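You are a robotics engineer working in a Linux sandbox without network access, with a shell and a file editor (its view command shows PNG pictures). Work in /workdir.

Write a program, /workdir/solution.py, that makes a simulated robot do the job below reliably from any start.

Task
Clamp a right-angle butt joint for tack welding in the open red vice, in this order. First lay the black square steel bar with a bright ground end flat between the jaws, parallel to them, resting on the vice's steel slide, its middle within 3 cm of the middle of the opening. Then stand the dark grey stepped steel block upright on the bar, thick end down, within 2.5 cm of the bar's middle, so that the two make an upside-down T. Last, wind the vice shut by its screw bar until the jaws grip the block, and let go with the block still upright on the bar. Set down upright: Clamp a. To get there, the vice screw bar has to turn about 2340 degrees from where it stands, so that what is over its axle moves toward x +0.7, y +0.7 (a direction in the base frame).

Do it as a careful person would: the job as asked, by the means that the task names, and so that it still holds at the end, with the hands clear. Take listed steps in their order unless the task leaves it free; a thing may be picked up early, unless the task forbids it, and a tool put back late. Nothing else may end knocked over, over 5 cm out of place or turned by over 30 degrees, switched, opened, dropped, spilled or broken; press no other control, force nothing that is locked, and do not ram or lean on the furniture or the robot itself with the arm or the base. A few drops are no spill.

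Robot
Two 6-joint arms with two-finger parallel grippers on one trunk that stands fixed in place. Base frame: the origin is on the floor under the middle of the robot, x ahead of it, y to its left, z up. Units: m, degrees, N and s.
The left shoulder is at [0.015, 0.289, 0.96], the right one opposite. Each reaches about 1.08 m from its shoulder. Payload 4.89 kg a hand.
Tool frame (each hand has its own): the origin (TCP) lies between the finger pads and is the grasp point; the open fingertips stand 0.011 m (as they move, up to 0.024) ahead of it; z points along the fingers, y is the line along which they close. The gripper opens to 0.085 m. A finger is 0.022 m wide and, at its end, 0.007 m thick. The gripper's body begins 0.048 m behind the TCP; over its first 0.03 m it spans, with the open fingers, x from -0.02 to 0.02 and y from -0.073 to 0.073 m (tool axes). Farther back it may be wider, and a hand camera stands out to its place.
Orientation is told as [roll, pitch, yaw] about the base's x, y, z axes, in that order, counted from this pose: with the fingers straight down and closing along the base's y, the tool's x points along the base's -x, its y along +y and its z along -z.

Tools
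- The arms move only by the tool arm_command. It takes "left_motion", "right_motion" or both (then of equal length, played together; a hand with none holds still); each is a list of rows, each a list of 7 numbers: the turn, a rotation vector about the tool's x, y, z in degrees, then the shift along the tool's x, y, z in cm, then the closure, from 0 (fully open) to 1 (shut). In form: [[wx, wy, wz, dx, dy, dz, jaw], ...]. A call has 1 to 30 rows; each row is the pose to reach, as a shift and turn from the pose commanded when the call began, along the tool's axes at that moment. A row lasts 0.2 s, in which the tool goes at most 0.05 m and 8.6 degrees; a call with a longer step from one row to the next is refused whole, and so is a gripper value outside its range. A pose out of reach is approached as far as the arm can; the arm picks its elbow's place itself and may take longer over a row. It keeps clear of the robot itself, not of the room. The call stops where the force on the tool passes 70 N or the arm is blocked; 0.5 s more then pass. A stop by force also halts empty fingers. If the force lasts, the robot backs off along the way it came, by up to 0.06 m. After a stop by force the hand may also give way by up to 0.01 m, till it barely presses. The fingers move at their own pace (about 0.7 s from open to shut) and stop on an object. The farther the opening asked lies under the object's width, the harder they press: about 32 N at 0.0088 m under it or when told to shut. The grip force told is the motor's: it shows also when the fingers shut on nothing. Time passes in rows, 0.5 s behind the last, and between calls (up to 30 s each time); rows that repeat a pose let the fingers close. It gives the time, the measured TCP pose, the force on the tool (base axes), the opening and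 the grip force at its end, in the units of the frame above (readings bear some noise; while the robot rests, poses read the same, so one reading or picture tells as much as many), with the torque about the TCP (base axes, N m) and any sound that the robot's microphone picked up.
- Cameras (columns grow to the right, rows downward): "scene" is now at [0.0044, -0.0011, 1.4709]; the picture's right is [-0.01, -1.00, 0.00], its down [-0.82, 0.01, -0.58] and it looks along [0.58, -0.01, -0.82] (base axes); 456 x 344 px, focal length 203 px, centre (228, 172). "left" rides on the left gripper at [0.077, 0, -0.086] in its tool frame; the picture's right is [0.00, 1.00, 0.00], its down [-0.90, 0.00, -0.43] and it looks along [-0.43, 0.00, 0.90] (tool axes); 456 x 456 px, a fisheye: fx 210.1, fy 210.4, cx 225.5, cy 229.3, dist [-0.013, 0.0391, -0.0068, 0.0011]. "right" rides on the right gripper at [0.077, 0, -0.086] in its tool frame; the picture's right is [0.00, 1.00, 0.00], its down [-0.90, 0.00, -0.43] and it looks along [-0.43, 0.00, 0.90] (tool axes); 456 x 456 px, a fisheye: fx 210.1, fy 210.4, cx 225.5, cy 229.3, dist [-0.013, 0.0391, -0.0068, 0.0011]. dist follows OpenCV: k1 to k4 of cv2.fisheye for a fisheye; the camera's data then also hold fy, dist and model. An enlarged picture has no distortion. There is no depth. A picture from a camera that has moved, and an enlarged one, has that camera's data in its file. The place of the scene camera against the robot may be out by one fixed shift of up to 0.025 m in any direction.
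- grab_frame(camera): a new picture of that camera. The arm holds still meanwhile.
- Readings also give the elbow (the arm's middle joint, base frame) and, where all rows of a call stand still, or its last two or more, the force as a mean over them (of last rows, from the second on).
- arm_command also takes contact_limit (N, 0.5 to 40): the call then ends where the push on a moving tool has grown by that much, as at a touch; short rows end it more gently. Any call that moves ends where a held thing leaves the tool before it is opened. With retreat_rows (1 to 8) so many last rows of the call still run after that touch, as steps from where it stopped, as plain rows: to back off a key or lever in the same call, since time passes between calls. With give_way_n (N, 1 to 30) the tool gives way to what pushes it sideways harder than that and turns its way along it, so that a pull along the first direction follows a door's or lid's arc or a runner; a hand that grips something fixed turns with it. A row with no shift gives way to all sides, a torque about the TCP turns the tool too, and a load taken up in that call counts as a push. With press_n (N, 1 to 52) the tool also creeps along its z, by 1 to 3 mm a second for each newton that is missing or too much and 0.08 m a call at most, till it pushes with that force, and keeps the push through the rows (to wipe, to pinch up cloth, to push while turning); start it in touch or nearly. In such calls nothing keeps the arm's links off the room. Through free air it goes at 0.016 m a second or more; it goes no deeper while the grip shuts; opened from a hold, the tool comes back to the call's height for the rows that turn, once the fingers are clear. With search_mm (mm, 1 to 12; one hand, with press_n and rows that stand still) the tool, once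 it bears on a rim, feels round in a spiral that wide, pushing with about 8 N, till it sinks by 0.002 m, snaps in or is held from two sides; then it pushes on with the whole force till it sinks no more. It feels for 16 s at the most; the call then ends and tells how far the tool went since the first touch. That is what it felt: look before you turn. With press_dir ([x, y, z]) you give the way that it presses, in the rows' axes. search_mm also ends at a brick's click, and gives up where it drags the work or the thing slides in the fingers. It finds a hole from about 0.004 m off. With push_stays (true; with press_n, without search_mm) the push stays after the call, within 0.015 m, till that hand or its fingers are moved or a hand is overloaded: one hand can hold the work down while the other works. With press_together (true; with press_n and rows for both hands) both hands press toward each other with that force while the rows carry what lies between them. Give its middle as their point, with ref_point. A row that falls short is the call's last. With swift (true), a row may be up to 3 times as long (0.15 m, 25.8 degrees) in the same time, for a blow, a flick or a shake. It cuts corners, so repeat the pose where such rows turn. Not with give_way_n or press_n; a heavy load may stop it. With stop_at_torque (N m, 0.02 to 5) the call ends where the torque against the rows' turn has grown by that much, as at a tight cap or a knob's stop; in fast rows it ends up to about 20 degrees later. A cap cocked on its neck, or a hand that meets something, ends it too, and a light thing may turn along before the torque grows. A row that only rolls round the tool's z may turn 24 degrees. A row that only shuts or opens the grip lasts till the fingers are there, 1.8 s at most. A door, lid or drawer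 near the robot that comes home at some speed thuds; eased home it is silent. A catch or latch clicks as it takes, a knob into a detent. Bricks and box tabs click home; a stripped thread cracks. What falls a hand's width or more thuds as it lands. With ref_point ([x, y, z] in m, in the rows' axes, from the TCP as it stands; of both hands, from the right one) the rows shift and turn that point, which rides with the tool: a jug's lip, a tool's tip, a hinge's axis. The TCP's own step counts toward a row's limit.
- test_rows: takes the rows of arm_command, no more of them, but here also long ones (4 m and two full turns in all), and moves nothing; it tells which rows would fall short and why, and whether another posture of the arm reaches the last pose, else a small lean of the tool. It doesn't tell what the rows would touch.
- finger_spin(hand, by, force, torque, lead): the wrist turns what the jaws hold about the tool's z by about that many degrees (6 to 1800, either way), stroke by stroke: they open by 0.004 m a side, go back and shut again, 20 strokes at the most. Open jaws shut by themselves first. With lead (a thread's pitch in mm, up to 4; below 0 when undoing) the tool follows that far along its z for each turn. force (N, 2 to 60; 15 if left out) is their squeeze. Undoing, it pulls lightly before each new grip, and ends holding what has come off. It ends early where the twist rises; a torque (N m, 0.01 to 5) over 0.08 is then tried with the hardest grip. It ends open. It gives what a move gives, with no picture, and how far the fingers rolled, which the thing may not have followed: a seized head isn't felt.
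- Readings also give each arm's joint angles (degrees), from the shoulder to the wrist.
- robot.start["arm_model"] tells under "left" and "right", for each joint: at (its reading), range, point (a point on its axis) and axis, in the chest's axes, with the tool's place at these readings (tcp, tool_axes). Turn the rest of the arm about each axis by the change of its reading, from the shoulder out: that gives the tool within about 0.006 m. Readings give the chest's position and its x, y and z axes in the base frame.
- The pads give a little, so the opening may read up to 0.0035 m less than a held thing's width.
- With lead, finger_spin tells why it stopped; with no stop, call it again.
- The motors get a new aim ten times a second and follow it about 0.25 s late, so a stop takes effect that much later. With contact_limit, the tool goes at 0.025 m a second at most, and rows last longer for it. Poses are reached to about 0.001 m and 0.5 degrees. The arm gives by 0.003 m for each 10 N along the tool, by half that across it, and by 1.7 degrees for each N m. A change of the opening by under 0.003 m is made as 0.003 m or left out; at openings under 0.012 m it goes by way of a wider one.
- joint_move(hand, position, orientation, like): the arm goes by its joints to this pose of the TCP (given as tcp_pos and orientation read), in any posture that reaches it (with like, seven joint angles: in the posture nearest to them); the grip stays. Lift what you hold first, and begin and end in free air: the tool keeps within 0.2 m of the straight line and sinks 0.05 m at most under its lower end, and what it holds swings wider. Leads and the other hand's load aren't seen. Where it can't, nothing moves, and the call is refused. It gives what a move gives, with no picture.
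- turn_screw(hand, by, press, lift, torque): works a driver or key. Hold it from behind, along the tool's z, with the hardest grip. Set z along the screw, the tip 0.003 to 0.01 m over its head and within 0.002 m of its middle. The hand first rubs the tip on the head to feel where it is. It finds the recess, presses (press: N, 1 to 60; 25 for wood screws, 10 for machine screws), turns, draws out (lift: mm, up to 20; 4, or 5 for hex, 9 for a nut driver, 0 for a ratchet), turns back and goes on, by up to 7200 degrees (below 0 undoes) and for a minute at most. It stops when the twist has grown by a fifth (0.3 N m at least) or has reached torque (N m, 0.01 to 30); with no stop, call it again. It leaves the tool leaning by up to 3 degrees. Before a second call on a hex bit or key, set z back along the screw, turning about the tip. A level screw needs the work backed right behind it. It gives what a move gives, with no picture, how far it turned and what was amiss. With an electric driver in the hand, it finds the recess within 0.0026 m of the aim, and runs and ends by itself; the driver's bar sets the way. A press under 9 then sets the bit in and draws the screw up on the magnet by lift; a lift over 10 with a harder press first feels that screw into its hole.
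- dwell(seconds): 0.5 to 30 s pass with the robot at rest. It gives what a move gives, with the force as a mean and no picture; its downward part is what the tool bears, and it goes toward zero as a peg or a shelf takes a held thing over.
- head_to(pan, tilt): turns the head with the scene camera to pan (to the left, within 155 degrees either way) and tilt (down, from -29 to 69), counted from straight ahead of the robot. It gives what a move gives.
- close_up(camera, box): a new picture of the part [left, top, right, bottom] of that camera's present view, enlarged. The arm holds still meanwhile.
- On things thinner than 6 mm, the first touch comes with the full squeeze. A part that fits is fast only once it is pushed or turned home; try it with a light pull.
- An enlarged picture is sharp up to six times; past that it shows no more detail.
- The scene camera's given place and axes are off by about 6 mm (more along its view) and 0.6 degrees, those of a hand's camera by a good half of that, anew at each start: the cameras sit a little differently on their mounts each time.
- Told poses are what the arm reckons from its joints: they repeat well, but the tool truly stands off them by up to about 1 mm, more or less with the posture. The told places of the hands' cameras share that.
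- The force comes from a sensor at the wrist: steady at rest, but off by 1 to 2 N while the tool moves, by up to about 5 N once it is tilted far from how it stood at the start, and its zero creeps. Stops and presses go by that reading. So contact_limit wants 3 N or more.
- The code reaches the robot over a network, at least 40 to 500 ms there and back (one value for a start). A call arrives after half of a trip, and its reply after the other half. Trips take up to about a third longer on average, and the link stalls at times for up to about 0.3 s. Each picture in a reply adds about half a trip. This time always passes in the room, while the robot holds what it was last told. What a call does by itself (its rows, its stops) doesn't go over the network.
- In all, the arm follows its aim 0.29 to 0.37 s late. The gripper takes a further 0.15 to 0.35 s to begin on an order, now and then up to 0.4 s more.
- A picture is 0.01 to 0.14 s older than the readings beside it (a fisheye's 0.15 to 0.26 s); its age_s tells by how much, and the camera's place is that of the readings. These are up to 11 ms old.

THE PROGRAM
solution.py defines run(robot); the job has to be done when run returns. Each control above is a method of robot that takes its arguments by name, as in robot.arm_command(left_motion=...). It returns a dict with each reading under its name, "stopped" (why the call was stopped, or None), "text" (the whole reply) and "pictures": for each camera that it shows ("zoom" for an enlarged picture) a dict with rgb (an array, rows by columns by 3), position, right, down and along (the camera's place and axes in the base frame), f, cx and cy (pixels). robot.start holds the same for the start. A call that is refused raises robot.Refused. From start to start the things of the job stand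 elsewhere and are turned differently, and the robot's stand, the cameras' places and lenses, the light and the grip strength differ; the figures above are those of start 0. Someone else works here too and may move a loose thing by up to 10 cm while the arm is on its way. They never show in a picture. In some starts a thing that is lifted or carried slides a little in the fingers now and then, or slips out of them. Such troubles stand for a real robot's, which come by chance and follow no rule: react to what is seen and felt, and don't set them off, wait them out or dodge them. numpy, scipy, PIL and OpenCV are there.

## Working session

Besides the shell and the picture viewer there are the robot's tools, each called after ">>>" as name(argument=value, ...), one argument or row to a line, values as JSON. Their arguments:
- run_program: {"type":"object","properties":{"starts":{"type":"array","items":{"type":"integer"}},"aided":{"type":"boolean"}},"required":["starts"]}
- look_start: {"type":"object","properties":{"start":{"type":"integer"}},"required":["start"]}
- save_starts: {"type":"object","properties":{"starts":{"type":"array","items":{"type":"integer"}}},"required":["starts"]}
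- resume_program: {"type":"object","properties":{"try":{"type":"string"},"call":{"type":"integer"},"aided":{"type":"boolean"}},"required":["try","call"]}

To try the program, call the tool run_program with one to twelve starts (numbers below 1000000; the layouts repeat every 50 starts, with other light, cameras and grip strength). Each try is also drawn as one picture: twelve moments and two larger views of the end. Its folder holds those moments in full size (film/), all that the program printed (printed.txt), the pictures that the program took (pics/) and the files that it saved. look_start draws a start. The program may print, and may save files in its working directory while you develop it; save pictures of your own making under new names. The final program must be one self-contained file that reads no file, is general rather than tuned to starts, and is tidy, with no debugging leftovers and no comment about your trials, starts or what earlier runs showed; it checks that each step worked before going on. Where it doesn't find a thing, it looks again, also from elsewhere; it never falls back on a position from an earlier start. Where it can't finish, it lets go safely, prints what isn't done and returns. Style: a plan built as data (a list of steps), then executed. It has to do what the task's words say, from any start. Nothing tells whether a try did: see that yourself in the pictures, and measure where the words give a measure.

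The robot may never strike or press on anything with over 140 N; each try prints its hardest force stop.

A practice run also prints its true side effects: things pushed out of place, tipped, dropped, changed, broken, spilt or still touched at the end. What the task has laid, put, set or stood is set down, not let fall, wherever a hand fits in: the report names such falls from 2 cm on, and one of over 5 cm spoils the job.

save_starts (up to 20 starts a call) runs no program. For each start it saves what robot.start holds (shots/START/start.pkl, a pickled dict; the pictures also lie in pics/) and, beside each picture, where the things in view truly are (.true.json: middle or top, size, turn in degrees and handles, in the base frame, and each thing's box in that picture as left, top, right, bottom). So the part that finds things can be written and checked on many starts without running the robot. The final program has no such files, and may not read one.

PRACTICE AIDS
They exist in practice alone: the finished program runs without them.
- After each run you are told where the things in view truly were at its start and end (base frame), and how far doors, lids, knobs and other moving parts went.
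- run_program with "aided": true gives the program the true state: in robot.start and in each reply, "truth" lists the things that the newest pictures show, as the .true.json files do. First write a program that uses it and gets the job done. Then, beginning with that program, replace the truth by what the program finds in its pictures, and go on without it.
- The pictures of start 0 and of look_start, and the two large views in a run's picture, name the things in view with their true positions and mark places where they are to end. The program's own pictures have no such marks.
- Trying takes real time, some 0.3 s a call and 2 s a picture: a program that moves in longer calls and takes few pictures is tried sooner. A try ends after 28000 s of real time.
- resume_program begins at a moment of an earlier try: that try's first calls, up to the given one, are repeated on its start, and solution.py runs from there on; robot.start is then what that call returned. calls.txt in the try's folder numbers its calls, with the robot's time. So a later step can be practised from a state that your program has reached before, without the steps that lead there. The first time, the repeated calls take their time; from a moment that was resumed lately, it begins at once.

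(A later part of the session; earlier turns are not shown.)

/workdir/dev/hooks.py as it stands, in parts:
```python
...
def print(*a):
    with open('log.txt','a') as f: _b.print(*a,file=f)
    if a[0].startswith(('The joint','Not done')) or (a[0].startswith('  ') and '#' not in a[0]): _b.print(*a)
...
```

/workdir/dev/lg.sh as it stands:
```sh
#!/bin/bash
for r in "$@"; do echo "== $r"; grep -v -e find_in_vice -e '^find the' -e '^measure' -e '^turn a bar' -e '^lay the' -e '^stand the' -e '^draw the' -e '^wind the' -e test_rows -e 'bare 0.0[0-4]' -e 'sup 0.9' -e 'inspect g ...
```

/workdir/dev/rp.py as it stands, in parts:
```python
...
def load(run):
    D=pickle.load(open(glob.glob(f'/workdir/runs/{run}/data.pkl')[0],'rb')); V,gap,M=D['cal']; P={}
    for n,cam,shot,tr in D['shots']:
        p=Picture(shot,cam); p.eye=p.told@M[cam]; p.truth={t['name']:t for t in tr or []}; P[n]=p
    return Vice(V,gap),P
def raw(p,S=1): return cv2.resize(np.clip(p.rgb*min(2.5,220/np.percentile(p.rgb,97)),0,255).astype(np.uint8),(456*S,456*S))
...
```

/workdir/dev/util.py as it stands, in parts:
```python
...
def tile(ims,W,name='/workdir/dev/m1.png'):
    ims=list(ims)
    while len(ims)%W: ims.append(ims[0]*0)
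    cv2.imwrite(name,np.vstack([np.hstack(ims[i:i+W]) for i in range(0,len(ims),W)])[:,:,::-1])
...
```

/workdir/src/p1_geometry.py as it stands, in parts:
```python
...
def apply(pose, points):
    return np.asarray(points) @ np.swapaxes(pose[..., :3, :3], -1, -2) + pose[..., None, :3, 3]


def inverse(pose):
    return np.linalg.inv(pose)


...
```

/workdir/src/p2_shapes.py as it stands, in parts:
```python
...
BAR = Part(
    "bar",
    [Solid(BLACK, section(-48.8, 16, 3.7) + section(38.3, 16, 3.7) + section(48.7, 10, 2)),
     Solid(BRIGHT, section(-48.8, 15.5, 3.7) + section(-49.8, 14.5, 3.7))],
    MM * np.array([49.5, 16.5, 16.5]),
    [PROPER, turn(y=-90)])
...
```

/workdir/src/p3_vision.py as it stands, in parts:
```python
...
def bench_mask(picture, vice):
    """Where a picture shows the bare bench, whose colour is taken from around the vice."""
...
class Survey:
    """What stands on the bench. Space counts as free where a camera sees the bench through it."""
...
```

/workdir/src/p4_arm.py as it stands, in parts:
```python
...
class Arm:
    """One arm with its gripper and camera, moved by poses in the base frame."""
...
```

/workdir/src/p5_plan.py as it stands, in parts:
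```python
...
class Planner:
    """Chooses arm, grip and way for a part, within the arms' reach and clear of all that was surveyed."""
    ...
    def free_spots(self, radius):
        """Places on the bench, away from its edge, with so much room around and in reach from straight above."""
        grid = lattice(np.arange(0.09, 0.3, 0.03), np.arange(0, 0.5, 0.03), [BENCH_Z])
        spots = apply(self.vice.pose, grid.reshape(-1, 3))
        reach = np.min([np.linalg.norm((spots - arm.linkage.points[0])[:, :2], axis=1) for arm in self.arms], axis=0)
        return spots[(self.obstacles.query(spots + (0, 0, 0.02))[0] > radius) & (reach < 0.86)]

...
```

>>> run_program(
  starts=[6,8,11,17,18,24,27,28,29,30,31,32],
)

```text
start 6: the program ran to its end; ended at 448 s after 225 calls; force stops 0; side effects: none; picture: runs/019_start6/film.png
truly, at the start (base frame, m): ground steel billet middle [0.854, -0.374, 0.736], turned -45.0 degrees; vice jaw middle [0.58, -0.113, 0.79], slid to 0.07 (shut 0.0, open 0.08); spare clamp jaw middle [0.933, -0.028, 0.763], turned -176.0 degrees; vice screw bar middle [0.527, -0.06, 0.766], turned to 4200.0 degrees (shut 0.0, open 200.0); current dial middle [0.881, -0.443, 0.83], turned to 0.0 degrees (shut 0.0, open 180.0)
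truly, at the end (base frame, m): ground steel billet middle [0.62, -0.154, 0.798], turned -45.0 degrees; vice jaw middle [0.608, -0.141, 0.79], slid to 0.0295 (shut 0.0, open 0.08); spare clamp jaw middle [0.618, -0.15, 0.858], turned 135.0 degrees; vice screw bar middle [0.555, -0.089, 0.766], turned to 1769.4 degrees (shut 0.0, open 200.0)
truly, parts that move: vice jaw slides from 0 (shut) to 80 (open) mm: 70 at the start, 29.5 to 70 on the way, 29.5 at the end; vice screw bar turns from 0 (shut) to 200 (open) degrees: 4200 at the start, 1769.4 to 4200 on the way, 1769.4 at the end; current dial turns from 0 (shut) to 180 (open) degrees: 0 at the start, 0 to 0 on the way, 0 at the end; welder power switch turns from 0 (shut) to 90 (open) degrees: 0 at the start, 0 to 0 on the way, 0 at the end; welding tool arm slides from 0 (shut) to 68 (open) mm: -0 at the start, -0 to -0 on the way, -0 at the end; welding arm outer link turns from 0 (shut) to -200 (open) degrees: 0 at the start, 0 to 0 on the way, 0 at the end; torch trigger slides from 0 (shut) to 6 (open) mm: -0 at the start, -0 to -0 on the way, -0 at the end
The joint is clamped.

start 8: the program ran to its end; ended at 1762 s after 861 calls; force stops 0; side effects: billet tipped; picture: runs/019_start8/film.png
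truly, at the start (base frame, m): ground steel billet middle [0.934, -0.018, 0.736], turned -45.0 degrees; vice jaw middle [0.615, -0.077, 0.79], slid to 0.07 (shut 0.0, open 0.08); spare clamp jaw middle [0.832, -0.13, 0.763], turned -59.0 degrees; vice screw bar middle [0.562, -0.025, 0.766], turned to 4200.0 degrees (shut 0.0, open 200.0)
truly, at the end (base frame, m): ground steel billet middle [0.656, -0.119, 0.798], turned -45.0 degrees; vice jaw middle [0.644, -0.106, 0.79], slid to 0.0295 (shut 0.0, open 0.08); spare clamp jaw middle [0.654, -0.114, 0.858], turned -45.0 degrees; vice screw bar middle [0.591, -0.053, 0.766], turned to 1770.2 degrees (shut 0.0, open 200.0)
truly, parts that move: vice jaw slides from 0 (shut) to 80 (open) mm: 70 at the start, 29.5 to 70 on the way, 29.5 at the end; vice screw bar turns from 0 (shut) to 200 (open) degrees: 4200 at the start, 1770.2 to 4200 on the way, 1770.2 at the end; current dial turns from 0 (shut) to 180 (open) degrees: 0 at the start, 0 to 0 on the way, 0 at the end; welder power switch turns from 0 (shut) to 90 (open) degrees: 0 at the start, 0 to 0 on the way, 0 at the end; welding tool arm slides from 0 (shut) to 68 (open) mm: -0 at the start, -0 to -0 on the way, -0 at the end; welding arm outer link turns from 0 (shut) to -200 (open) degrees: 0 at the start, 0 to 0 on the way, 0 at the end; torch trigger slides from 0 (shut) to 6 (open) mm: -0 at the start, -0 to -0 on the way, -0 at the end
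  stopped in row 14 (right hand): the held thing left the tool; the commanded pose is now the measured one
  the bar lies with another side up than before
  stopped in row 5 (right hand): the held thing left the tool; the commanded pose is now the measured one
  the bar lies with another side up than before
  stopped in row 21 (right hand): the held thing left the tool; the commanded pose is now the measured one
  the bar lies with another side up than before
  the fingers did not close squarely on the bar
  the bar lies with another side up than before
  stopped in row 5 (right hand): the held thing left the tool; the commanded pose is now the measured one
  the bar lies with another side up than before
  the bar lies with another side up than before
  the bar lies with another side up than before
The joint is clamped.

start 11: the program ran to its end; ended at 512 s after 263 calls; force stops 0; side effects: none; picture: runs/019_start11/film.png
truly, at the start (base frame, m): ground steel billet middle [0.935, 0.057, 0.736], turned -45.0 degrees; vice jaw middle [0.509, -0.042, 0.79], slid to 0.07 (shut 0.0, open 0.08); spare clamp jaw middle [0.846, 0.062, 0.763], turned 30.0 degrees; vice screw bar middle [0.456, 0.011, 0.766], turned to 4200.0 degrees (shut 0.0, open 200.0); current dial middle [0.811, -0.372, 0.83], turned to 0.0 degrees (shut 0.0, open 180.0); welder power switch middle [0.881, -0.301, 0.83], turned to 0.0 degrees (shut 0.0, open 90.0)
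truly, at the end (base frame, m): ground steel billet middle [0.55, -0.082, 0.798], turned -45.0 degrees; vice jaw middle [0.537, -0.071, 0.79], slid to 0.0295 (shut 0.0, open 0.08); spare clamp jaw middle [0.546, -0.08, 0.858], turned -45.0 degrees; vice screw bar middle [0.485, -0.018, 0.766], turned to 1771.2 degrees (shut 0.0, open 200.0)
truly, parts that move: vice jaw slides from 0 (shut) to 80 (open) mm: 70 at the start, 29.5 to 70 on the way, 29.5 at the end; vice screw bar turns from 0 (shut) to 200 (open) degrees: 4200 at the start, 1771.2 to 4200 on the way, 1771.2 at the end; current dial turns from 0 (shut) to 180 (open) degrees: 0 at the start, 0 to 0 on the way, 0 at the end; welder power switch turns from 0 (shut) to 90 (open) degrees: 0 at the start, 0 to 0 on the way, 0 at the end; welding tool arm slides from 0 (shut) to 68 (open) mm: -0 at the start, -0 to -0 on the way, -0 at the end; welding arm outer link turns from 0 (shut) to -200 (open) degrees: 0 at the start, 0 to 0 on the way, 0 at the end; torch trigger slides from 0 (shut) to 6 (open) mm: -0 at the start, -0 to -0 on the way, -0 at the end
  the bar is not where it was seen
The joint is clamped.

start 17: the program ran to its end; ended at 385 s after 199 calls; force stops 0; side effects: none; picture: runs/019_start17/film.png
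truly, at the start (base frame, m): ground steel billet middle [0.734, -0.227, 0.736], turned -45.0 degrees; vice jaw middle [0.544, -0.077, 0.79], slid to 0.07 (shut 0.0, open 0.08); spare clamp jaw middle [0.872, 0.122, 0.763], turned -22.0 degrees; vice screw bar middle [0.491, -0.025, 0.766], turned to 4200.0 degrees (shut 0.0, open 200.0); current dial middle [0.846, -0.407, 0.83], turned to 0.0 degrees (shut 0.0, open 180.0); welder power switch middle [0.916, -0.337, 0.83], turned to 0.0 degrees (shut 0.0, open 90.0); hand welding shield middle [1.025, -0.53, 1.039], turned -135.0 degrees
truly, at the end (base frame, m): ground steel billet middle [0.584, -0.119, 0.798], turned -45.0 degrees; vice jaw middle [0.573, -0.106, 0.79], slid to 0.0295 (shut 0.0, open 0.08); spare clamp jaw middle [0.582, -0.116, 0.858], turned -45.0 degrees; vice screw bar middle [0.52, -0.053, 0.766], turned to 1770.2 degrees (shut 0.0, open 200.0)
truly, parts that move: vice jaw slides from 0 (shut) to 80 (open) mm: 70 at the start, 29.5 to 70 on the way, 29.5 at the end; vice screw bar turns from 0 (shut) to 200 (open) degrees: 4200 at the start, 1770.2 to 4200 on the way, 1770.2 at the end; current dial turns from 0 (shut) to 180 (open) degrees: 0 at the start, 0 to 0 on the way, 0 at the end; welder power switch turns from 0 (shut) to 90 (open) degrees: 0 at the start, 0 to 0 on the way, 0 at the end; welding tool arm slides from 0 (shut) to 68 (open) mm: -0 at the start, -0 to -0 on the way, -0 at the end; welding arm outer link turns from 0 (shut) to -200 (open) degrees: 0 at the start, 0 to 0 on the way, 0 at the end; torch trigger slides from 0 (shut) to 6 (open) mm: -0 at the start, -0 to -0 on the way, -0 at the end
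The joint is clamped.

start 18: the program ran to its end; ended at 401 s after 199 calls; force stops 0; side effects: none; picture: runs/019_start18/film.png
truly, at the start (base frame, m): ground steel billet middle [0.876, -0.072, 0.736], turned -45.0 degrees; vice jaw middle [0.615, -0.077, 0.79], slid to 0.07 (shut 0.0, open 0.08); spare clamp jaw middle [1.017, 0.193, 0.763], turned 149.0 degrees; vice screw bar middle [0.562, -0.025, 0.766], turned to 4200.0 degrees (shut 0.0, open 200.0); current dial middle [0.917, -0.407, 0.83], turned to 0.0 degrees (shut 0.0, open 180.0); welder power switch middle [0.987, -0.336, 0.83], turned to 0.0 degrees (shut 0.0, open 90.0)
truly, at the end (base frame, m): ground steel billet middle [0.657, -0.117, 0.798], turned -45.0 degrees; vice jaw middle [0.644, -0.106, 0.79], slid to 0.0295 (shut 0.0, open 0.08); spare clamp jaw middle [0.653, -0.115, 0.858], turned 135.0 degrees; vice screw bar middle [0.591, -0.053, 0.766], turned to 1771.0 degrees (shut 0.0, open 200.0)
truly, parts that move: vice jaw slides from 0 (shut) to 80 (open) mm: 70 at the start, 29.5 to 70 on the way, 29.5 at the end; vice screw bar turns from 0 (shut) to 200 (open) degrees: 4200 at the start, 1771 to 4200 on the way, 1771 at the end; current dial turns from 0 (shut) to 180 (open) degrees: 0 at the start, 0 to 0 on the way, 0 at the end; welder power switch turns from 0 (shut) to 90 (open) degrees: 0 at the start, 0 to 0 on the way, 0 at the end; welding tool arm slides from 0 (shut) to 68 (open) mm: -0 at the start, -0 to -0 on the way, -0 at the end; welding arm outer link turns from 0 (shut) to -200 (open) degrees: 0 at the start, 0 to 0 on the way, 0 at the end; torch trigger slides from 0 (shut) to 6 (open) mm: -0 at the start, -0 to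 -0 on the way, -0 at the end
The joint is clamped.

start 24: the program ran to its end; ended at 416 s after 199 calls; force stops 0; side effects: none; picture: runs/019_start24/film.png
truly, at the start (base frame, m): ground steel billet middle [0.901, -0.084, 0.736], turned -45.0 degrees; vice jaw middle [0.544, -0.148, 0.79], slid to 0.07 (shut 0.0, open 0.08); spare clamp jaw middle [0.95, 0.067, 0.763], turned -147.0 degrees; vice screw bar middle [0.491, -0.095, 0.766], turned to 4200.0 degrees (shut 0.0, open 200.0); current dial middle [0.846, -0.478, 0.83], turned to 0.0 degrees (shut 0.0, open 180.0); welder power switch middle [0.916, -0.407, 0.83], turned to 0.0 degrees (shut 0.0, open 90.0); hand welding shield middle [1.025, -0.601, 1.039], turned -135.0 degrees
truly, at the end (base frame, m): ground steel billet middle [0.583, -0.187, 0.798], turned -45.0 degrees; vice jaw middle [0.573, -0.177, 0.79], slid to 0.0295 (shut 0.0, open 0.08); spare clamp jaw middle [0.583, -0.185, 0.858], turned 135.0 degrees; vice screw bar middle [0.52, -0.124, 0.766], turned to 1770.3 degrees (shut 0.0, open 200.0)
truly, parts that move: vice jaw slides from 0 (shut) to 80 (open) mm: 70 at the start, 29.5 to 70 on the way, 29.5 at the end; vice screw bar turns from 0 (shut) to 200 (open) degrees: 4200 at the start, 1770.3 to 4200 on the way, 1770.3 at the end; current dial turns from 0 (shut) to 180 (open) degrees: 0 at the start, 0 to 0 on the way, 0 at the end; welder power switch turns from 0 (shut) to 90 (open) degrees: 0 at the start, 0 to 0 on the way, 0 at the end; welding tool arm slides from 0 (shut) to 68 (open) mm: -0 at the start, -0 to -0 on the way, -0 at the end; welding arm outer link turns from 0 (shut) to -200 (open) degrees: 0 at the start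, 0 to 0 on the way, 0 at the end; torch trigger slides from 0 (shut) to 6 (open) mm: -0 at the start, -0 to -0 on the way, -0 at the end
The joint is clamped.

start 27: the program ran to its end; ended at 572 s after 266 calls; force stops 0; side effects: none; picture: runs/019_start27/film.png
truly, at the start (base frame, m): ground steel billet middle [0.765, -0.253, 0.736], turned -45.0 degrees; vice jaw middle [0.509, -0.042, 0.79], slid to 0.07 (shut 0.0, open 0.08); spare clamp jaw middle [0.947, 0.133, 0.763], turned 77.0 degrees; vice screw bar middle [0.456, 0.011, 0.766], turned to 4200.0 degrees (shut 0.0, open 200.0); current dial middle [0.811, -0.372, 0.83], turned to 0.0 degrees (shut 0.0, open 180.0); welder power switch middle [0.881, -0.301, 0.83], turned to 0.0 degrees (shut 0.0, open 90.0)
truly, at the end (base frame, m): ground steel billet middle [0.548, -0.082, 0.798], turned -46.0 degrees; vice jaw middle [0.537, -0.071, 0.79], slid to 0.0295 (shut 0.0, open 0.08); spare clamp jaw middle [0.547, -0.08, 0.858], turned 135.0 degrees; vice screw bar middle [0.485, -0.018, 0.766], turned to 1771.2 degrees (shut 0.0, open 200.0)
truly, parts that move: vice jaw slides from 0 (shut) to 80 (open) mm: 70 at the start, 29.5 to 70 on the way, 29.5 at the end; vice screw bar turns from 0 (shut) to 200 (open) degrees: 4200 at the start, 1771.2 to 4200 on the way, 1771.2 at the end; current dial turns from 0 (shut) to 180 (open) degrees: 0 at the start, 0 to 0 on the way, 0 at the end; welder power switch turns from 0 (shut) to 90 (open) degrees: 0 at the start, 0 to 0 on the way, 0 at the end; welding tool arm slides from 0 (shut) to 68 (open) mm: -0 at the start, -0 to -0 on the way, -0 at the end; welding arm outer link turns from 0 (shut) to -200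 (open) degrees: 0 at the start, 0 to 0 on the way, 0 at the end; torch trigger slides from 0 (shut) to 6 (open) mm: -0 at the start, -0 to -0 on the way, -0 at the end
  the bar is not where it was seen
The joint is clamped.

start 28: the program ran to its end; ended at 523 s after 251 calls; force stops 0; side effects: none; picture: runs/019_start28/film.png
truly, at the start (base frame, m): ground steel billet middle [0.698, -0.234, 0.736], turned -45.0 degrees; vice jaw middle [0.58, -0.042, 0.79], slid to 0.07 (shut 0.0, open 0.08); spare clamp jaw middle [0.824, -0.023, 0.763], turned -64.0 degrees; vice screw bar middle [0.527, 0.011, 0.766], turned to 4200.0 degrees (shut 0.0, open 200.0); current dial middle [0.881, -0.372, 0.83], turned to 0.0 degrees (shut 0.0, open 180.0); welder power switch middle [0.952, -0.301, 0.83], turned to 0.0 degrees (shut 0.0, open 90.0)
truly, at the end (base frame, m): ground steel billet middle [0.621, -0.083, 0.798], turned -45.0 degrees; vice jaw middle [0.608, -0.071, 0.79], slid to 0.0295 (shut 0.0, open 0.08); spare clamp jaw middle [0.618, -0.08, 0.858], turned -45.0 degrees; vice screw bar middle [0.555, -0.018, 0.766], turned to 1770.5 degrees (shut 0.0, open 200.0)
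truly, parts that move: vice jaw slides from 0 (shut) to 80 (open) mm: 70 at the start, 29.5 to 70 on the way, 29.5 at the end; vice screw bar turns from 0 (shut) to 200 (open) degrees: 4200 at the start, 1770.5 to 4200 on the way, 1770.5 at the end; current dial turns from 0 (shut) to 180 (open) degrees: 0 at the start, 0 to 0 on the way, 0 at the end; welder power switch turns from 0 (shut) to 90 (open) degrees: 0 at the start, 0 to 0 on the way, 0 at the end; welding tool arm slides from 0 (shut) to 68 (open) mm: -0 at the start, -0 to -0 on the way, -0 at the end; welding arm outer link turns from 0 (shut) to -200 (open) degrees: 0 at the start, 0 to 0 on the way, 0 at the end
  the fingers did not close squarely on the bar
The joint is clamped.

start 29: the program ran to its end; ended at 550 s after 222 calls; force stops 0; side effects: none; picture: runs/019_start29/film.png
truly, at the start (base frame, m): ground steel billet middle [0.803, -0.167, 0.736], turned -45.0 degrees; vice jaw middle [0.58, -0.042, 0.79], slid to 0.07 (shut 0.0, open 0.08); spare clamp jaw middle [0.998, 0.197, 0.763], turned -123.0 degrees; vice screw bar middle [0.527, 0.011, 0.766], turned to 4200.0 degrees (shut 0.0, open 200.0); current dial middle [0.881, -0.372, 0.83], turned to 0.0 degrees (shut 0.0, open 180.0); welder power switch middle [0.952, -0.301, 0.83], turned to 0.0 degrees (shut 0.0, open 90.0)
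truly, at the end (base frame, m): ground steel billet middle [0.62, -0.082, 0.798], turned -46.0 degrees; vice jaw middle [0.608, -0.071, 0.79], slid to 0.0295 (shut 0.0, open 0.08); spare clamp jaw middle [0.617, -0.08, 0.858], turned -45.0 degrees; vice screw bar middle [0.555, -0.018, 0.766], turned to 1770.6 degrees (shut 0.0, open 200.0)
truly, parts that move: vice jaw slides from 0 (shut) to 80 (open) mm: 70 at the start, 29.5 to 70 on the way, 29.5 at the end; vice screw bar turns from 0 (shut) to 200 (open) degrees: 4200 at the start, 1770.6 to 4200 on the way, 1770.6 at the end; current dial turns from 0 (shut) to 180 (open) degrees: 0 at the start, 0 to 0 on the way, 0 at the end; welder power switch turns from 0 (shut) to 90 (open) degrees: 0 at the start, 0 to 0 on the way, 0 at the end; welding tool arm slides from 0 (shut) to 68 (open) mm: -0 at the start, -0 to -0 on the way, -0 at the end; welding arm outer link turns from 0 (shut) to -200 (open) degrees: 0 at the start, 0 to 0 on the way, 0 at the end; torch trigger slides from 0 (shut) to 6 (open) mm: -0 at the start, -0 to -0 on the way, -0 at the end
The joint is clamped.

start 30: the program ran to its end; ended at 544 s after 263 calls; force stops 0; side effects: none; picture: runs/019_start30/film.png
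truly, at the start (base frame, m): ground steel billet middle [0.967, -0.046, 0.736], turned -45.0 degrees; vice jaw middle [0.544, -0.077, 0.79], slid to 0.07 (shut 0.0, open 0.08); spare clamp jaw middle [0.799, 0.052, 0.763], turned -42.0 degrees; vice screw bar middle [0.491, -0.025, 0.766], turned to 4200.0 degrees (shut 0.0, open 200.0); current dial middle [0.846, -0.407, 0.83], turned to 0.0 degrees (shut 0.0, open 180.0); welder power switch middle [0.916, -0.337, 0.83], turned to 0.0 degrees (shut 0.0, open 90.0)
truly, at the end (base frame, m): ground steel billet middle [0.585, -0.119, 0.798], turned -45.0 degrees; vice jaw middle [0.573, -0.106, 0.79], slid to 0.0295 (shut 0.0, open 0.08); spare clamp jaw middle [0.582, -0.115, 0.858], turned -45.0 degrees; vice screw bar middle [0.52, -0.053, 0.766], turned to 1770.8 degrees (shut 0.0, open 200.0)
truly, parts that move: vice jaw slides from 0 (shut) to 80 (open) mm: 70 at the start, 29.5 to 70 on the way, 29.5 at the end; vice screw bar turns from 0 (shut) to 200 (open) degrees: 4200 at the start, 1770.8 to 4200 on the way, 1770.8 at the end; current dial turns from 0 (shut) to 180 (open) degrees: 0 at the start, 0 to 0 on the way, 0 at the end; welder power switch turns from 0 (shut) to 90 (open) degrees: 0 at the start, 0 to 0 on the way, 0 at the end; welding tool arm slides from 0 (shut) to 68 (open) mm: -0 at the start, -0 to -0 on the way, -0 at the end; welding arm outer link turns from 0 (shut) to -200 (open) degrees: 0 at the start, 0 to 0 on the way, 0 at the end; torch trigger slides from 0 (shut) to 6 (open) mm: -0 at the start, -0 to -0 on the way, -0 at the end
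  the bar is not where it was seen
The joint is clamped.

start 31: the program ran to its end; ended at 539 s after 219 calls; force stops 0; side effects: none; picture: runs/019_start31/film.png
truly, at the start (base frame, m): ground steel billet middle [0.913, 0.028, 0.736], turned -45.0 degrees; vice jaw middle [0.544, -0.077, 0.79], slid to 0.07 (shut 0.0, open 0.08); spare clamp jaw middle [0.821, 0.071, 0.763], turned 88.0 degrees; vice screw bar middle [0.491, -0.025, 0.766], turned to 4200.0 degrees (shut 0.0, open 200.0)
truly, at the end (base frame, m): ground steel billet middle [0.586, -0.118, 0.798], turned -46.0 degrees; vice jaw middle [0.573, -0.106, 0.79], slid to 0.0295 (shut 0.0, open 0.08); spare clamp jaw middle [0.582, -0.116, 0.858], turned 135.0 degrees; vice screw bar middle [0.52, -0.053, 0.766], turned to 1769.5 degrees (shut 0.0, open 200.0)
truly, parts that move: vice jaw slides from 0 (shut) to 80 (open) mm: 70 at the start, 29.5 to 70 on the way, 29.5 at the end; vice screw bar turns from 0 (shut) to 200 (open) degrees: 4200 at the start, 1769.5 to 4200 on the way, 1769.5 at the end; current dial turns from 0 (shut) to 180 (open) degrees: 0 at the start, 0 to 0 on the way, 0 at the end; welder power switch turns from 0 (shut) to 90 (open) degrees: 0 at the start, 0 to 0 on the way, 0 at the end; welding tool arm slides from 0 (shut) to 68 (open) mm: -0 at the start, -0 to -0 on the way, -0 at the end; welding arm outer link turns from 0 (shut) to -200 (open) degrees: 0 at the start, 0 to 0 on the way, 0 at the end; torch trigger slides from 0 (shut) to 6 (open) mm: -0 at the start, -0 to -0 on the way, -0 at the end
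The joint is clamped.

start 32: the program ran to its end; ended at 419 s after 199 calls; force stops 0; side effects: none; picture: runs/019_start32/film.png
truly, at the start (base frame, m): ground steel billet middle [0.814, 0.075, 0.736], turned -45.0 degrees; vice jaw middle [0.509, -0.113, 0.79], slid to 0.07 (shut 0.0, open 0.08); spare clamp jaw middle [0.716, -0.016, 0.763], turned 67.0 degrees; vice screw bar middle [0.456, -0.06, 0.766], turned to 4200.0 degrees (shut 0.0, open 200.0); current dial middle [0.811, -0.443, 0.83], turned to 0.0 degrees (shut 0.0, open 180.0); welder power switch middle [0.881, -0.372, 0.83], turned to 0.0 degrees (shut 0.0, open 90.0); hand welding shield middle [0.99, -0.566, 1.039], turned -135.0 degrees
truly, at the end (base frame, m): ground steel billet middle [0.549, -0.153, 0.798], turned -45.0 degrees; vice jaw middle [0.537, -0.141, 0.79], slid to 0.0295 (shut 0.0, open 0.08); spare clamp jaw middle [0.546, -0.151, 0.858], turned 135.0 degrees; vice screw bar middle [0.485, -0.089, 0.766], turned to 1771.5 degrees (shut 0.0, open 200.0)
truly, parts that move: vice jaw slides from 0 (shut) to 80 (open) mm: 70 at the start, 29.5 to 70 on the way, 29.5 at the end; vice screw bar turns from 0 (shut) to 200 (open) degrees: 4200 at the start, 1771.5 to 4200 on the way, 1771.5 at the end; current dial turns from 0 (shut) to 180 (open) degrees: 0 at the start, 0 to 0 on the way, 0 at the end; welder power switch turns from 0 (shut) to 90 (open) degrees: 0 at the start, 0 to 0 on the way, 0 at the end; welding tool arm slides from 0 (shut) to 68 (open) mm: -0 at the start, -0 to -0 on the way, -0 at the end; welding arm outer link turns from 0 (shut) to -200 (open) degrees: 0 at the start, 0 to 0 on the way, 0 at the end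; torch trigger slides from 0 (shut) to 6 (open) mm: -0 at the start, -0 to -0 on the way, -0 at the end
The joint is clamped.
```

```bash
cd /workdir; dev/lg.sh 019_start8 019_start28; for s in 11 27 30; do dev/lg.sh 019_start$s | head -14; done
```

```text
== 019_start8
t76 c51 vice 10 (664.7,-126.3,844.3 h-45 t0) gap 71.6 sup 0.80
t104 c68 survey 4 {'block': '(120.3,116.6,-81.0 h-15 t0)', 'bar': '(113.6,268.9,-108.0 h90 t0)'}
t117 c70 plan bar right h-90 lean16 hold(0,33,-5,t0) via(240,30) hi30 goal(240,30) c10
t147 c83 picked bar 0.0329 37.1
t154 c85 lower 11.1 [-0.8  0.4 -8.6] 0.0329
t166 c92 plan bar right h135 lean0 hold(0,33,-5,t0) via(210,30) hi146 goal(-36,-0) c-7
t184 c99 likeness 0.95
t193 c105 picked bar 0.0329 36.6
t200 c107 STOP at (14.6,0.0,67.0 h-90 t179) [-0.6 -0.4 -0.1] 0.0
  stopped in row 14 (right hand): the held thing left the tool
t259 c142 survey 4 {'block': '(120.4,116.4,-81.0 h-15 t0)', 'bar': '(187.0,-19.3,-108.0 h92 t0)'}
t271 c144 plan bar right h92 lean0 hold(0,33,-5,t0) via(210,0) hi146 goal(-36,-0) c-10
t285 c151 likeness 0.03
  the bar lies with another side up than before
t345 c186 survey 4 {'bar': '(187.0,-19.3,-108.0 h92 t0)', 'block': '(120.0,116.5,-81.0 h-15 t0)'}
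t355 c188 plan bar right h92 lean0 hold(0,33,-5,t0) via(210,30) hi36 goal(210,30) c-16
t374 c195 likeness -0.01
t384 c201 bare 0.074
t384 c201 picked bar 0.0329 37.1
t386 c202 STOP at (189.4,-17.6,-44.3 h-95 t175) [-1.5  0.3 -0.1] 0.0
  stopped in row 5 (right hand): the held thing left the tool
t445 c237 survey 4 {'bar': '(185.7,-19.4,-108.0 h90 t0)', 'block': '(120.4,116.6,-81.0 h-15 t0)'}
t456 c239 plan bar right h90 lean0 hold(0,33,-5,t0) via(210,0) hi146 goal(-36,-0) c-10
t471 c246 likeness -0.01
  the bar lies with another side up than before
t528 c281 survey 4 {'bar': '(185.6,-19.7,-108.0 h91 t0)', 'block': '(120.3,116.5,-81.0 h-15 t0)'}
t538 c283 plan bar right h91 lean0 hold(0,33,-5,t0) via(210,30) hi36 goal(210,30) c-17
t553 c290 likeness 0.00
t564 c296 bare 0.073
t564 c296 picked bar 0.0329 37.2
t569 c297 STOP at (205.1,1.5,-54.6 h-167 t134) [-1.1 -0.9 -0.8] 0.0
  stopped in row 21 (right hand): the held thing left the tool
t628 c332 survey 4 {'bar': '(201.9,23.3,-108.0 h20 t0)', 'block': '(120.3,116.7,-81.0 h-15 t0)'}
t637 c334 plan bar right h20 lean0 hold(0,33,-5,t0) via(210,30) hi146 goal(-36,-0) c-6
t652 c341 likeness 0.00
  the bar lies with another side up than before
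t713 c376 survey 4 {'block': '(120.4,116.8,-81.0 h-15 t0)', 'bar': '(202.0,23.2,-108.0 h20 t0)'}
t723 c378 plan bar right h-160 lean0 hold(0,33,-5,t0) via(240,60) hi36 goal(240,60) c-28
t737 c382 pick bar d [-1.5  0.3  0. ] sup 0.88
t740 c385 pick bar d [-0.6  0.2  0. ] sup 0.88
t740 c385 likeness 0.02
  the fingers did not close squarely on the bar
t815 c426 survey 4 {'bar': '(195.7,75.5,-108.0 h20 t0)', 'block': '(120.4,116.4,-81.0 h-14 t0)'}
t826 c428 plan bar right h20 lean0 hold(0,33,-5,t0) via(210,60) hi146 goal(-36,-0) c-5
t842 c435 bare 0.050
t842 c435 likeness -0.01
  the bar lies with another side up than before
t903 c470 survey 4 {'bar': '(195.6,75.6,-108.0 h20 t0)', 'block': '(120.3,116.6,-81.0 h-14 t0)'}
t915 c472 plan bar right h-160 lean0 hold(0,33,-5,t0) via(240,30) hi36 goal(240,30) c-28
t930 c476 pick bar d [-1.8 -0.2  0. ] sup 0.89
t934 c479 likeness 0.03
t944 c485 picked bar 0.0329 37.0
t946 c486 STOP at (197.4,67.3,-45.5 h14 t174) [-0.5  0.3  0.5] 0.0
  stopped in row 5 (right hand): the held thing left the tool
t1008 c521 survey 4 {'bar': '(196.1,75.9,-108.0 h21 t0)', 'block': '(120.5,116.4,-81.0 h-14 t0)'}
t1020 c523 plan bar right h21 lean0 hold(0,33,-5,t0) via(210,60) hi146 goal(-36,-0) c-5
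t1036 c530 bare 0.051
t1036 c530 likeness -0.01
  the bar lies with another side up than before
t1096 c565 survey 4 {'bar': '(196.1,75.9,-108.0 h21 t0)', 'block': '(120.4,116.5,-81.0 h-15 t0)'}
t1106 c567 plan bar right h21 lean0 hold(0,33,-5,t0) via(240,30) hi36 goal(240,30) c-28
t1121 c574 likeness 0.01
t1130 c580 bare 0.079
t1130 c580 picked bar 0.0329 36.4
t1141 c583 lower -2.2 [ 0.7 -1.7 -6.8] 0.0329
t1172 c603 survey 4 {'bar': '(234.1,20.0,-108.0 h-24 t0)', 'block': '(120.2,116.6,-81.0 h-16 t0)'}
t1181 c605 plan bar right h156 lean0 hold(0,33,-5,t0) via(210,30) hi146 goal(-36,-0) c-6
t1196 c612 likeness 0.12
  the bar lies with another side up than before
t1258 c647 survey 4 {'bar': '(234.1,19.9,-108.0 h-24 t0)', 'block': '(120.5,116.4,-81.0 h-15 t0)'}
t1295 c665 survey 4 {'bar': '(234.0,19.9,-108.0 h-25 t0)', 'block': '(120.2,116.6,-81.0 h-15 t0)'}
t1305 c667 plan bar right h-25 lean0 hold(0,33,-5,t0) via(210,30) hi146 goal(-36,-0) c-6
t1319 c674 likeness 0.04
  the bar lies with another side up than before
t1380 c709 survey 4 {'bar': '(233.9,20.2,-108.0 h-24 t0)', 'block': '(120.3,116.5,-81.0 h-15 t0)'}
t1417 c727 survey 4 {'bar': '(234.0,20.0,-108.0 h-24 t0)', 'block': '(120.2,116.7,-81.0 h-15 t0)'}
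t1427 c729 plan bar right h-24 lean0 hold(0,33,-5,t0) via(210,30) hi146 goal(-36,-0) c-6
t1441 c736 likeness 0.04
t1450 c742 picked bar 0.0329 36.9
t1464 c747 lower 2.3 [-0.8  0.7 -5.8] 0.0329
t1493 c765 inspect gap 71.6 {'bar': '(-34.9,0.8,-46.5 h-90 t1)'}
t1503 c769 lower -0.2 [0.1 0.8 1. ] 0.0
t1527 c783 inspect gap 71.6 {'bar': '(-50.6,0.0,-46.6 h-90 t1)'}
t1536 c787 plan block right h-15 lean0 hold(0,36,0,t0) via(90,150) hi180 goal(-51,0) c-13
t1564 c800 picked block 0.0359 36.9
t1578 c805 lower 3.5 [-0.1  0.3 -4.8] 0.0359
t1605 c823 inspect gap 71.6 {'bar': '(-50.7,-0.3,-46.4 h-90 t0)', 'block': '(-48.9,1.6,12.9 h1 t0)'}
t1754 c858 inspect gap 31.6 {'bar': '(-9.2,0.1,-45.5 h-91 t1)', 'block': '(-14.9,2.0,13.3 h0 t1)'}
The joint is clamped.
t1762 c861 end
== 019_start28
t70 c51 vice 10 (628.7,-91.0,845.7 h-45 t0) gap 71.7 sup 0.85
t97 c68 survey 4 {'block': '(90.0,185.9,-81.0 h-17 t0)', 'bar': '(148.5,-50.2,-108.0 h91 t0)'}
t107 c70 plan bar right h91 lean8 hold(0,33,-5,t0) via(210,-0) hi146 goal(-36,0) c35
t128 c83 bare 0.151
  the fingers did not close squarely on the bar
t189 c120 survey 4 {'block': '(90.1,185.7,-81.0 h-18 t0)', 'bar': '(148.6,-50.4,-108.0 h91 t0)'}
t200 c122 plan bar right h-89 lean8 hold(0,33,-5,t0) via(210,-0) hi146 goal(-36,0) c34
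t213 c129 likeness 0.89
t223 c135 picked bar 0.0328 26.5
t235 c140 lower 3.4 [ 0.4 -1.  -6.4] 0.0328
t266 c158 inspect gap 71.7 {'bar': '(-35.0,0.3,-47.1 h91 t1)'}
t278 c162 lower -1.1 [0.2 0.3 0.5] 0.0
t300 c176 inspect gap 71.7 {'bar': '(-51.3,-0.3,-46.5 h90 t1)'}
t308 c180 plan block left h-18 lean0 hold(0,36,0,t0) via(90,150) hi180 goal(-51,-0) c-13
t335 c193 picked block 0.0361 26.2
t348 c198 lower 2.8 [-0.1  0.  -5.8] 0.0361
t369 c213 inspect gap 71.7 {'bar': '(-51.2,-0.3,-46.6 h90 t1)', 'block': '(-49.9,-0.0,12.7 h1 t0)'}
t516 c248 inspect gap 31.6 {'bar': '(-10.7,0.2,-46.9 h90 t1)', 'block': '(-15.3,0.3,12.7 h1 t0)'}
The joint is clamped.
t523 c251 end
== 019_start11
t62 c51 vice 10 (557.8,-91.8,845.1 h-45 t0) gap 71.7 sup 0.86
t85 c68 survey 4 {'bar': '(163.5,370.7,-108.0 h90 t0)', 'block': '(97.3,311.4,-81.0 h72 t0)'}
t93 c70 plan bar right h90 lean25 hold(0,33,6,t0) via(180,180) hi30 goal(180,180) c8
t106 c74 bare 0.249
  the bar is not where it was seen
t157 c109 survey 4 {'bar': '(163.6,370.8,-108.0 h90 t0)', 'block': '(97.4,311.4,-81.0 h72 t0)'}
t166 c111 plan bar right h-90 lean25 hold(0,33,6,t0) via(180,180) hi30 goal(180,180) c8
t190 c124 picked bar 0.0328 25.6
t199 c127 lower 1.4 [ 1.  -1.7 -5.2] 0.0328
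t211 c134 plan bar right h135 lean0 hold(0,33,-5,t0) via(90,150) hi146 goal(-36,0) c-9
t226 c141 likeness 0.91
t234 c147 bare 0.068
t234 c147 picked bar 0.0328 26.4
== 019_start27
t71 c51 vice 10 (558.5,-91.0,845.6 h-45 t0) gap 71.4 sup 0.71
t97 c68 survey 4 {'bar': '(259.6,31.8,-108.0 h90 t0)', 'block': '(116.4,432.8,-81.0 h122 t0)'}
t107 c70 plan bar right h90 lean0 hold(0,33,-5,t0) via(210,30) hi146 goal(-36,0) c-9
t122 c77 pick bar d [0. 0. 0.] sup 0.00
  the bar is not where it was seen
t183 c112 survey 4 {'block': '(116.3,432.5,-81.0 h122 t0)', 'bar': '(187.5,19.2,-108.0 h88 t0)'}
t193 c114 plan bar right h88 lean0 hold(0,33,-5,t0) via(210,30) hi146 goal(-36,0) c-10
t219 c127 picked bar 0.0329 30.6
t231 c132 lower 0.7 [-2.1  0.9 -5.6] 0.0329
t261 c150 inspect gap 71.4 {'bar': '(-33.4,-0.9,-46.9 h90 t1)'}
t272 c154 lower -0.8 [ 0.2 -0.1  0.3] 0.0
t296 c168 inspect gap 71.4 {'bar': '(-53.1,-0.1,-47.4 h89 t1)'}
t304 c172 plan block left h32 lean8 hold(0,30,3,t0) via(90,300) hi30 goal(90,300) c-12
== 019_start30
t65 c51 vice 10 (592.9,-126.5,846.3 h-45 t0) gap 71.6 sup 0.89
t90 c68 survey 4 {'block': '(18.6,271.8,-81.0 h3 t0)', 'bar': '(207.1,321.6,-108.0 h90 t0)'}
t99 c70 plan bar right h90 lean16 hold(0,33,6,t0) via(150,210) hi30 goal(150,210) c-12
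t114 c74 bare 0.172
  the bar is not where it was seen
t170 c109 survey 4 {'block': '(18.7,272.2,-81.0 h4 t0)', 'bar': '(207.0,321.8,-108.0 h90 t0)'}
t179 c111 plan bar right h-90 lean16 hold(0,33,6,t0) via(150,210) hi30 goal(150,210) c-12
t206 c124 picked bar 0.0328 42.0
t214 c127 lower -0.4 [-0.5  0.1 -4.1] 0.0328
t227 c134 plan bar right h90 lean0 hold(0,33,-5,t0) via(90,150) hi147 goal(-36,-0) c-13
t245 c141 bare 0.050
t245 c141 likeness 0.94
t255 c147 bare 0.079
```

```bash
cd /workdir && cat dev/rp.py dev/util.py; ls dev; grep -h 'bare' runs/01[3-9]*/log.txt | awk '{print $NF}' | sort -n | tail -25 | tr '\n' ' '; grep -c 'left the tool' runs/01[1239]*/log.txt | grep -v ':0'
```

```text
from util import *
def load(run):
    D=pickle.load(open(glob.glob(f'/workdir/runs/{run}/data.pkl')[0],'rb')); V,gap,M=D['cal']; P={}
    for n,cam,shot,tr in D['shots']:
        p=Picture(shot,cam); p.eye=p.told@M[cam]; p.truth={t['name']:t for t in tr or []}; P[n]=p
    return Vice(V,gap),P
def raw(p,S=1): return cv2.resize(np.clip(p.rgb*min(2.5,220/np.percentile(p.rgb,97)),0,255).astype(np.uint8),(456*S,456*S))
if __name__=='__main__':
    v,P=load(sys.argv[1]); print(list(P))
    if len(sys.argv)>2: tile([raw(P[int(n)]) for n in sys.argv[2:]],min(3,len(sys.argv)-2))
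import sys,pickle,glob,numpy as np,time
for f in sorted(glob.glob('/workdir/src/p[1-9]*.py')): exec(open(f).read())
np.set_printoptions(suppress=True,linewidth=200)
def loadf(f):
    D=pickle.load(open(f,'rb')); piv=np.array(D['truth0']['vice screw bar']['pivot'])
    return D,shift(*piv)@turn(z=-45)@shift(0.1279,0,0.8445-piv[2])
def draw(pic,bodies,back=(),S=2):
    im=cv2.resize(np.clip(pic.rgb*min(2.0,200/np.percentile(pic.rgb,97)),0,255).astype(np.uint8),None,fx=S,fy=S,interpolation=cv2.INTER_CUBIC)
    o,pt,px,n,st=outline(pic,bodies,back)
    off=find_edges(pic,px,n,st,3) if len(o) else []
    for p,k in zip(px,off): cv2.circle(im,tuple(int(round(v)) for v in (p+0.5)*S-0.5),1,(0,255,0) if abs(k)<1.5 else (0,120,255),-1)
    return im
def tile(ims,W,name='/workdir/dev/m1.png'):
    ims=list(ims)
    while len(ims)%W: ims.append(ims[0]*0)
    cv2.imwrite(name,np.vstack([np.hstack(ims[i:i+W]) for i in range(0,len(ims),W)])[:,:,::-1])
def calib(D,V,names,sz=0.02):
    pics=[Picture(D['pics'][n],D['pics'][n]['side']) for n in names if n in D['pics']]
    def model(x):
        for p in pics:
            m=x[5:11] if p.camera=='left' else x[11:17]; p.eye=p.told@shift(*m[:3])@turn(*m[3:])
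        W=V@shift(*x[:3])@turn(z=x[3]); return [Body(FIXED_JAW,W),Body(MOVING_JAW,W@shift(-x[4]))]
    x,s=track(pics,model,[0,0,0,0,0.071]+[0]*12,[.02,.02,sz,3,.01]+([.003]*3+[.3]*3)*2,[],(10,6,3,2))
    return x,s,{k:shift(*m[:3])@turn(*m[3:]) for k,m in (('left',x[5:11]),('right',x[11:17]))}
a.txt
b.txt
build.sh
clutter.pkl
common.py
dims.pkl
ed.py
explore1.py
explore2.py
explore3.py
explore4.py
explore5.py
gather.py
gather2.py
hooks.py
inject.py
items.pkl
kin.py
lay.py
lg.sh
lib.py
m1.png
m2.png
mont.py
pdims.py
reach.py
resume.py
rp.py
show.py
show2.py
show3.py
t1.py
t10.py
t11.py
t12.py
t13.py
t14.py
t15.py
t2.py
t3.py
t4.py
t5.py
t6.py
t7.py
t8.py
t9.py
tab.py
tab2.py
tri.py
util.py
vdims.py
vfit.py
0.042 0.043 0.043 0.046 0.047 0.048 0.049 0.050 0.050 0.051 0.054 0.068 0.073 0.074 0.079 0.079 0.079 0.079 0.080 0.081 0.096 0.115 0.151 0.172 0.249 runs/012_start15/log.txt:1
runs/012_start20/log.txt:3
runs/013_start15/log.txt:1
runs/013_start2/log.txt:1
runs/013_start20/log.txt:1
runs/013_start38/log.txt:2
runs/019_start8/log.txt:4
```

```bash
cd /workdir/dev && cat > t16.py <<'EOF'
from rp import *
ims=[]
for run,n in (('019_start11',74),('019_start30',74),('019_start28',83)):
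    v,P=load(run); p=P[n]; r=raw(p); m=cv2.resize(bench_mask(p,v),(456,456))
    ims.append(r); r2=r.copy(); r2[m>0]=(r2[m>0]*0.5+(0,100,0)).astype(np.uint8); ims.append(r2)
tile(ims[::2]+ims[1::2],3)
EOF
python t16.py
```

```text
(no output)
```

View /workdir/dev/m1.png

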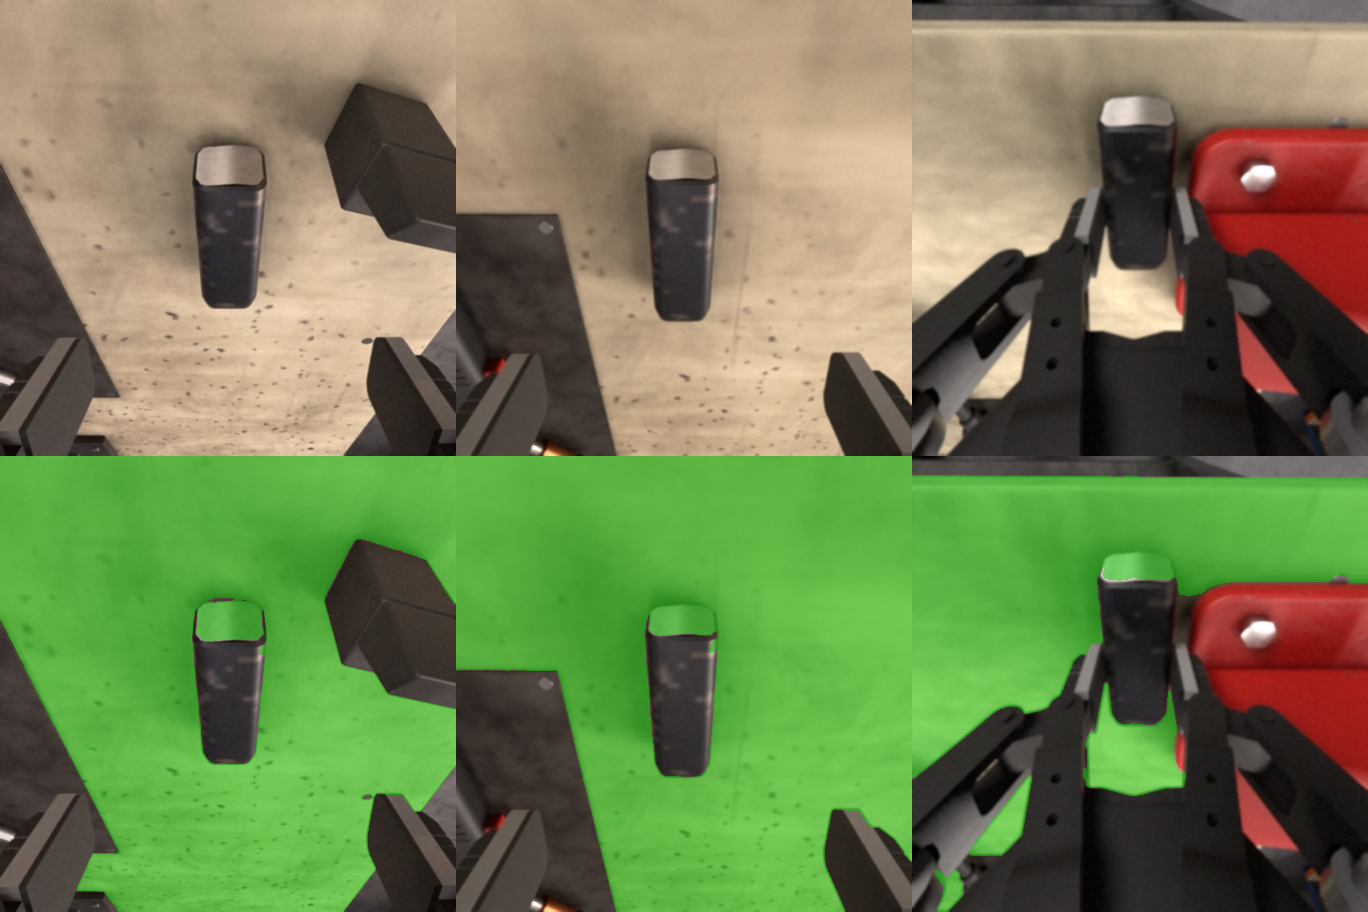

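```bash
cd /workdir/dev && cat t12.py | head -40; python - <<'EOF'
from rp import *
v,P=load('019_start8'); ks=[k for k in P if 630<k<=647]; print(ks)
S=Survey([P[k] for k in ks[-4:]],v,{})
D=pickle.load(open('/workdir/runs/019_start8/data.pkl','rb'))
class R: start=D['start']
arms=[Arm(R,s) for s in ('left','right')]
pl=Planner(arms,S,BAR,[])
for r in (0.085,0.075,0.065): print(r,(apply(inverse(v.pose),pl.free_spots(r))[:,:2]*1e3).round().tolist())
EOF
```

```text
from t6 import *
for s in map(int,sys.argv[1:]):
    arms,S=setup(s); t0=time.time(); B,K=S.poses['bar'],S.poses['block']; v=S.vice
    def show(tag,t,part): print(s,tag,t and desc(t,S,part),t and 'placelean %.0f'%lean_of(t.stations[-1]@t.grip),'%.0fs'%(time.time()-t0),flush=True)
    show('roll',Planner(arms,S,BAR,[]).aside(turn(x=57)),BAR)
    S.poses['bar']=at_height(B,v.pose[2,3]+BENCH_Z)@resting(BAR,BAR.rests[1]); show('standing',Planner(arms,S,BAR,[]).aside(np.eye(4)),BAR)
    S.poses['bar']=v.at(-v.gap/2,0,BAR_Z)@turn(z=90); show('gap',Planner(arms,S,BAR,[]).into_vice(goals(S,BAR)),BAR); show('gap out',Planner(arms,S,BAR,[]).aside(np.eye(4)),BAR)
    for r in (1,2,3):
        S.poses['block']=at_height(K,v.pose[2,3]+BENCH_Z)@resting(BLOCK,BLOCK.rests[r]); t=Planner(arms,S,BLOCK,[]).aside(np.eye(4)); show('block%d'%r,t,BLOCK)
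        if not t:
            t=Planner(arms,S,BLOCK,[]).aside(BLOCK.rests[r]); show(' turn',t,BLOCK)
            if t: S.poses['block']=t.stations[-1]; show(' then',Planner(arms,S,BLOCK,[]).aside(np.eye(4)),BLOCK)
[634, 638, 643, 647]
0.085 [[210.0, 0.0], [210.0, 30.0], [210.0, 60.0], [240.0, -0.0], [240.0, 30.0], [240.0, 60.0], [270.0, 0.0], [270.0, 30.0]]
0.075 [[210.0, 0.0], [210.0, 30.0], [210.0, 60.0], [210.0, 90.0], [240.0, -0.0], [240.0, 30.0], [240.0, 60.0], [240.0, 90.0], [270.0, 0.0], [270.0, 30.0], [270.0, 60.0]]
0.065 [[210.0, 0.0], [210.0, 30.0], [210.0, 60.0], [210.0, 90.0], [240.0, -0.0], [240.0, 30.0], [240.0, 60.0], [240.0, 90.0], [270.0, 0.0], [270.0, 30.0], [270.0, 60.0]]
```

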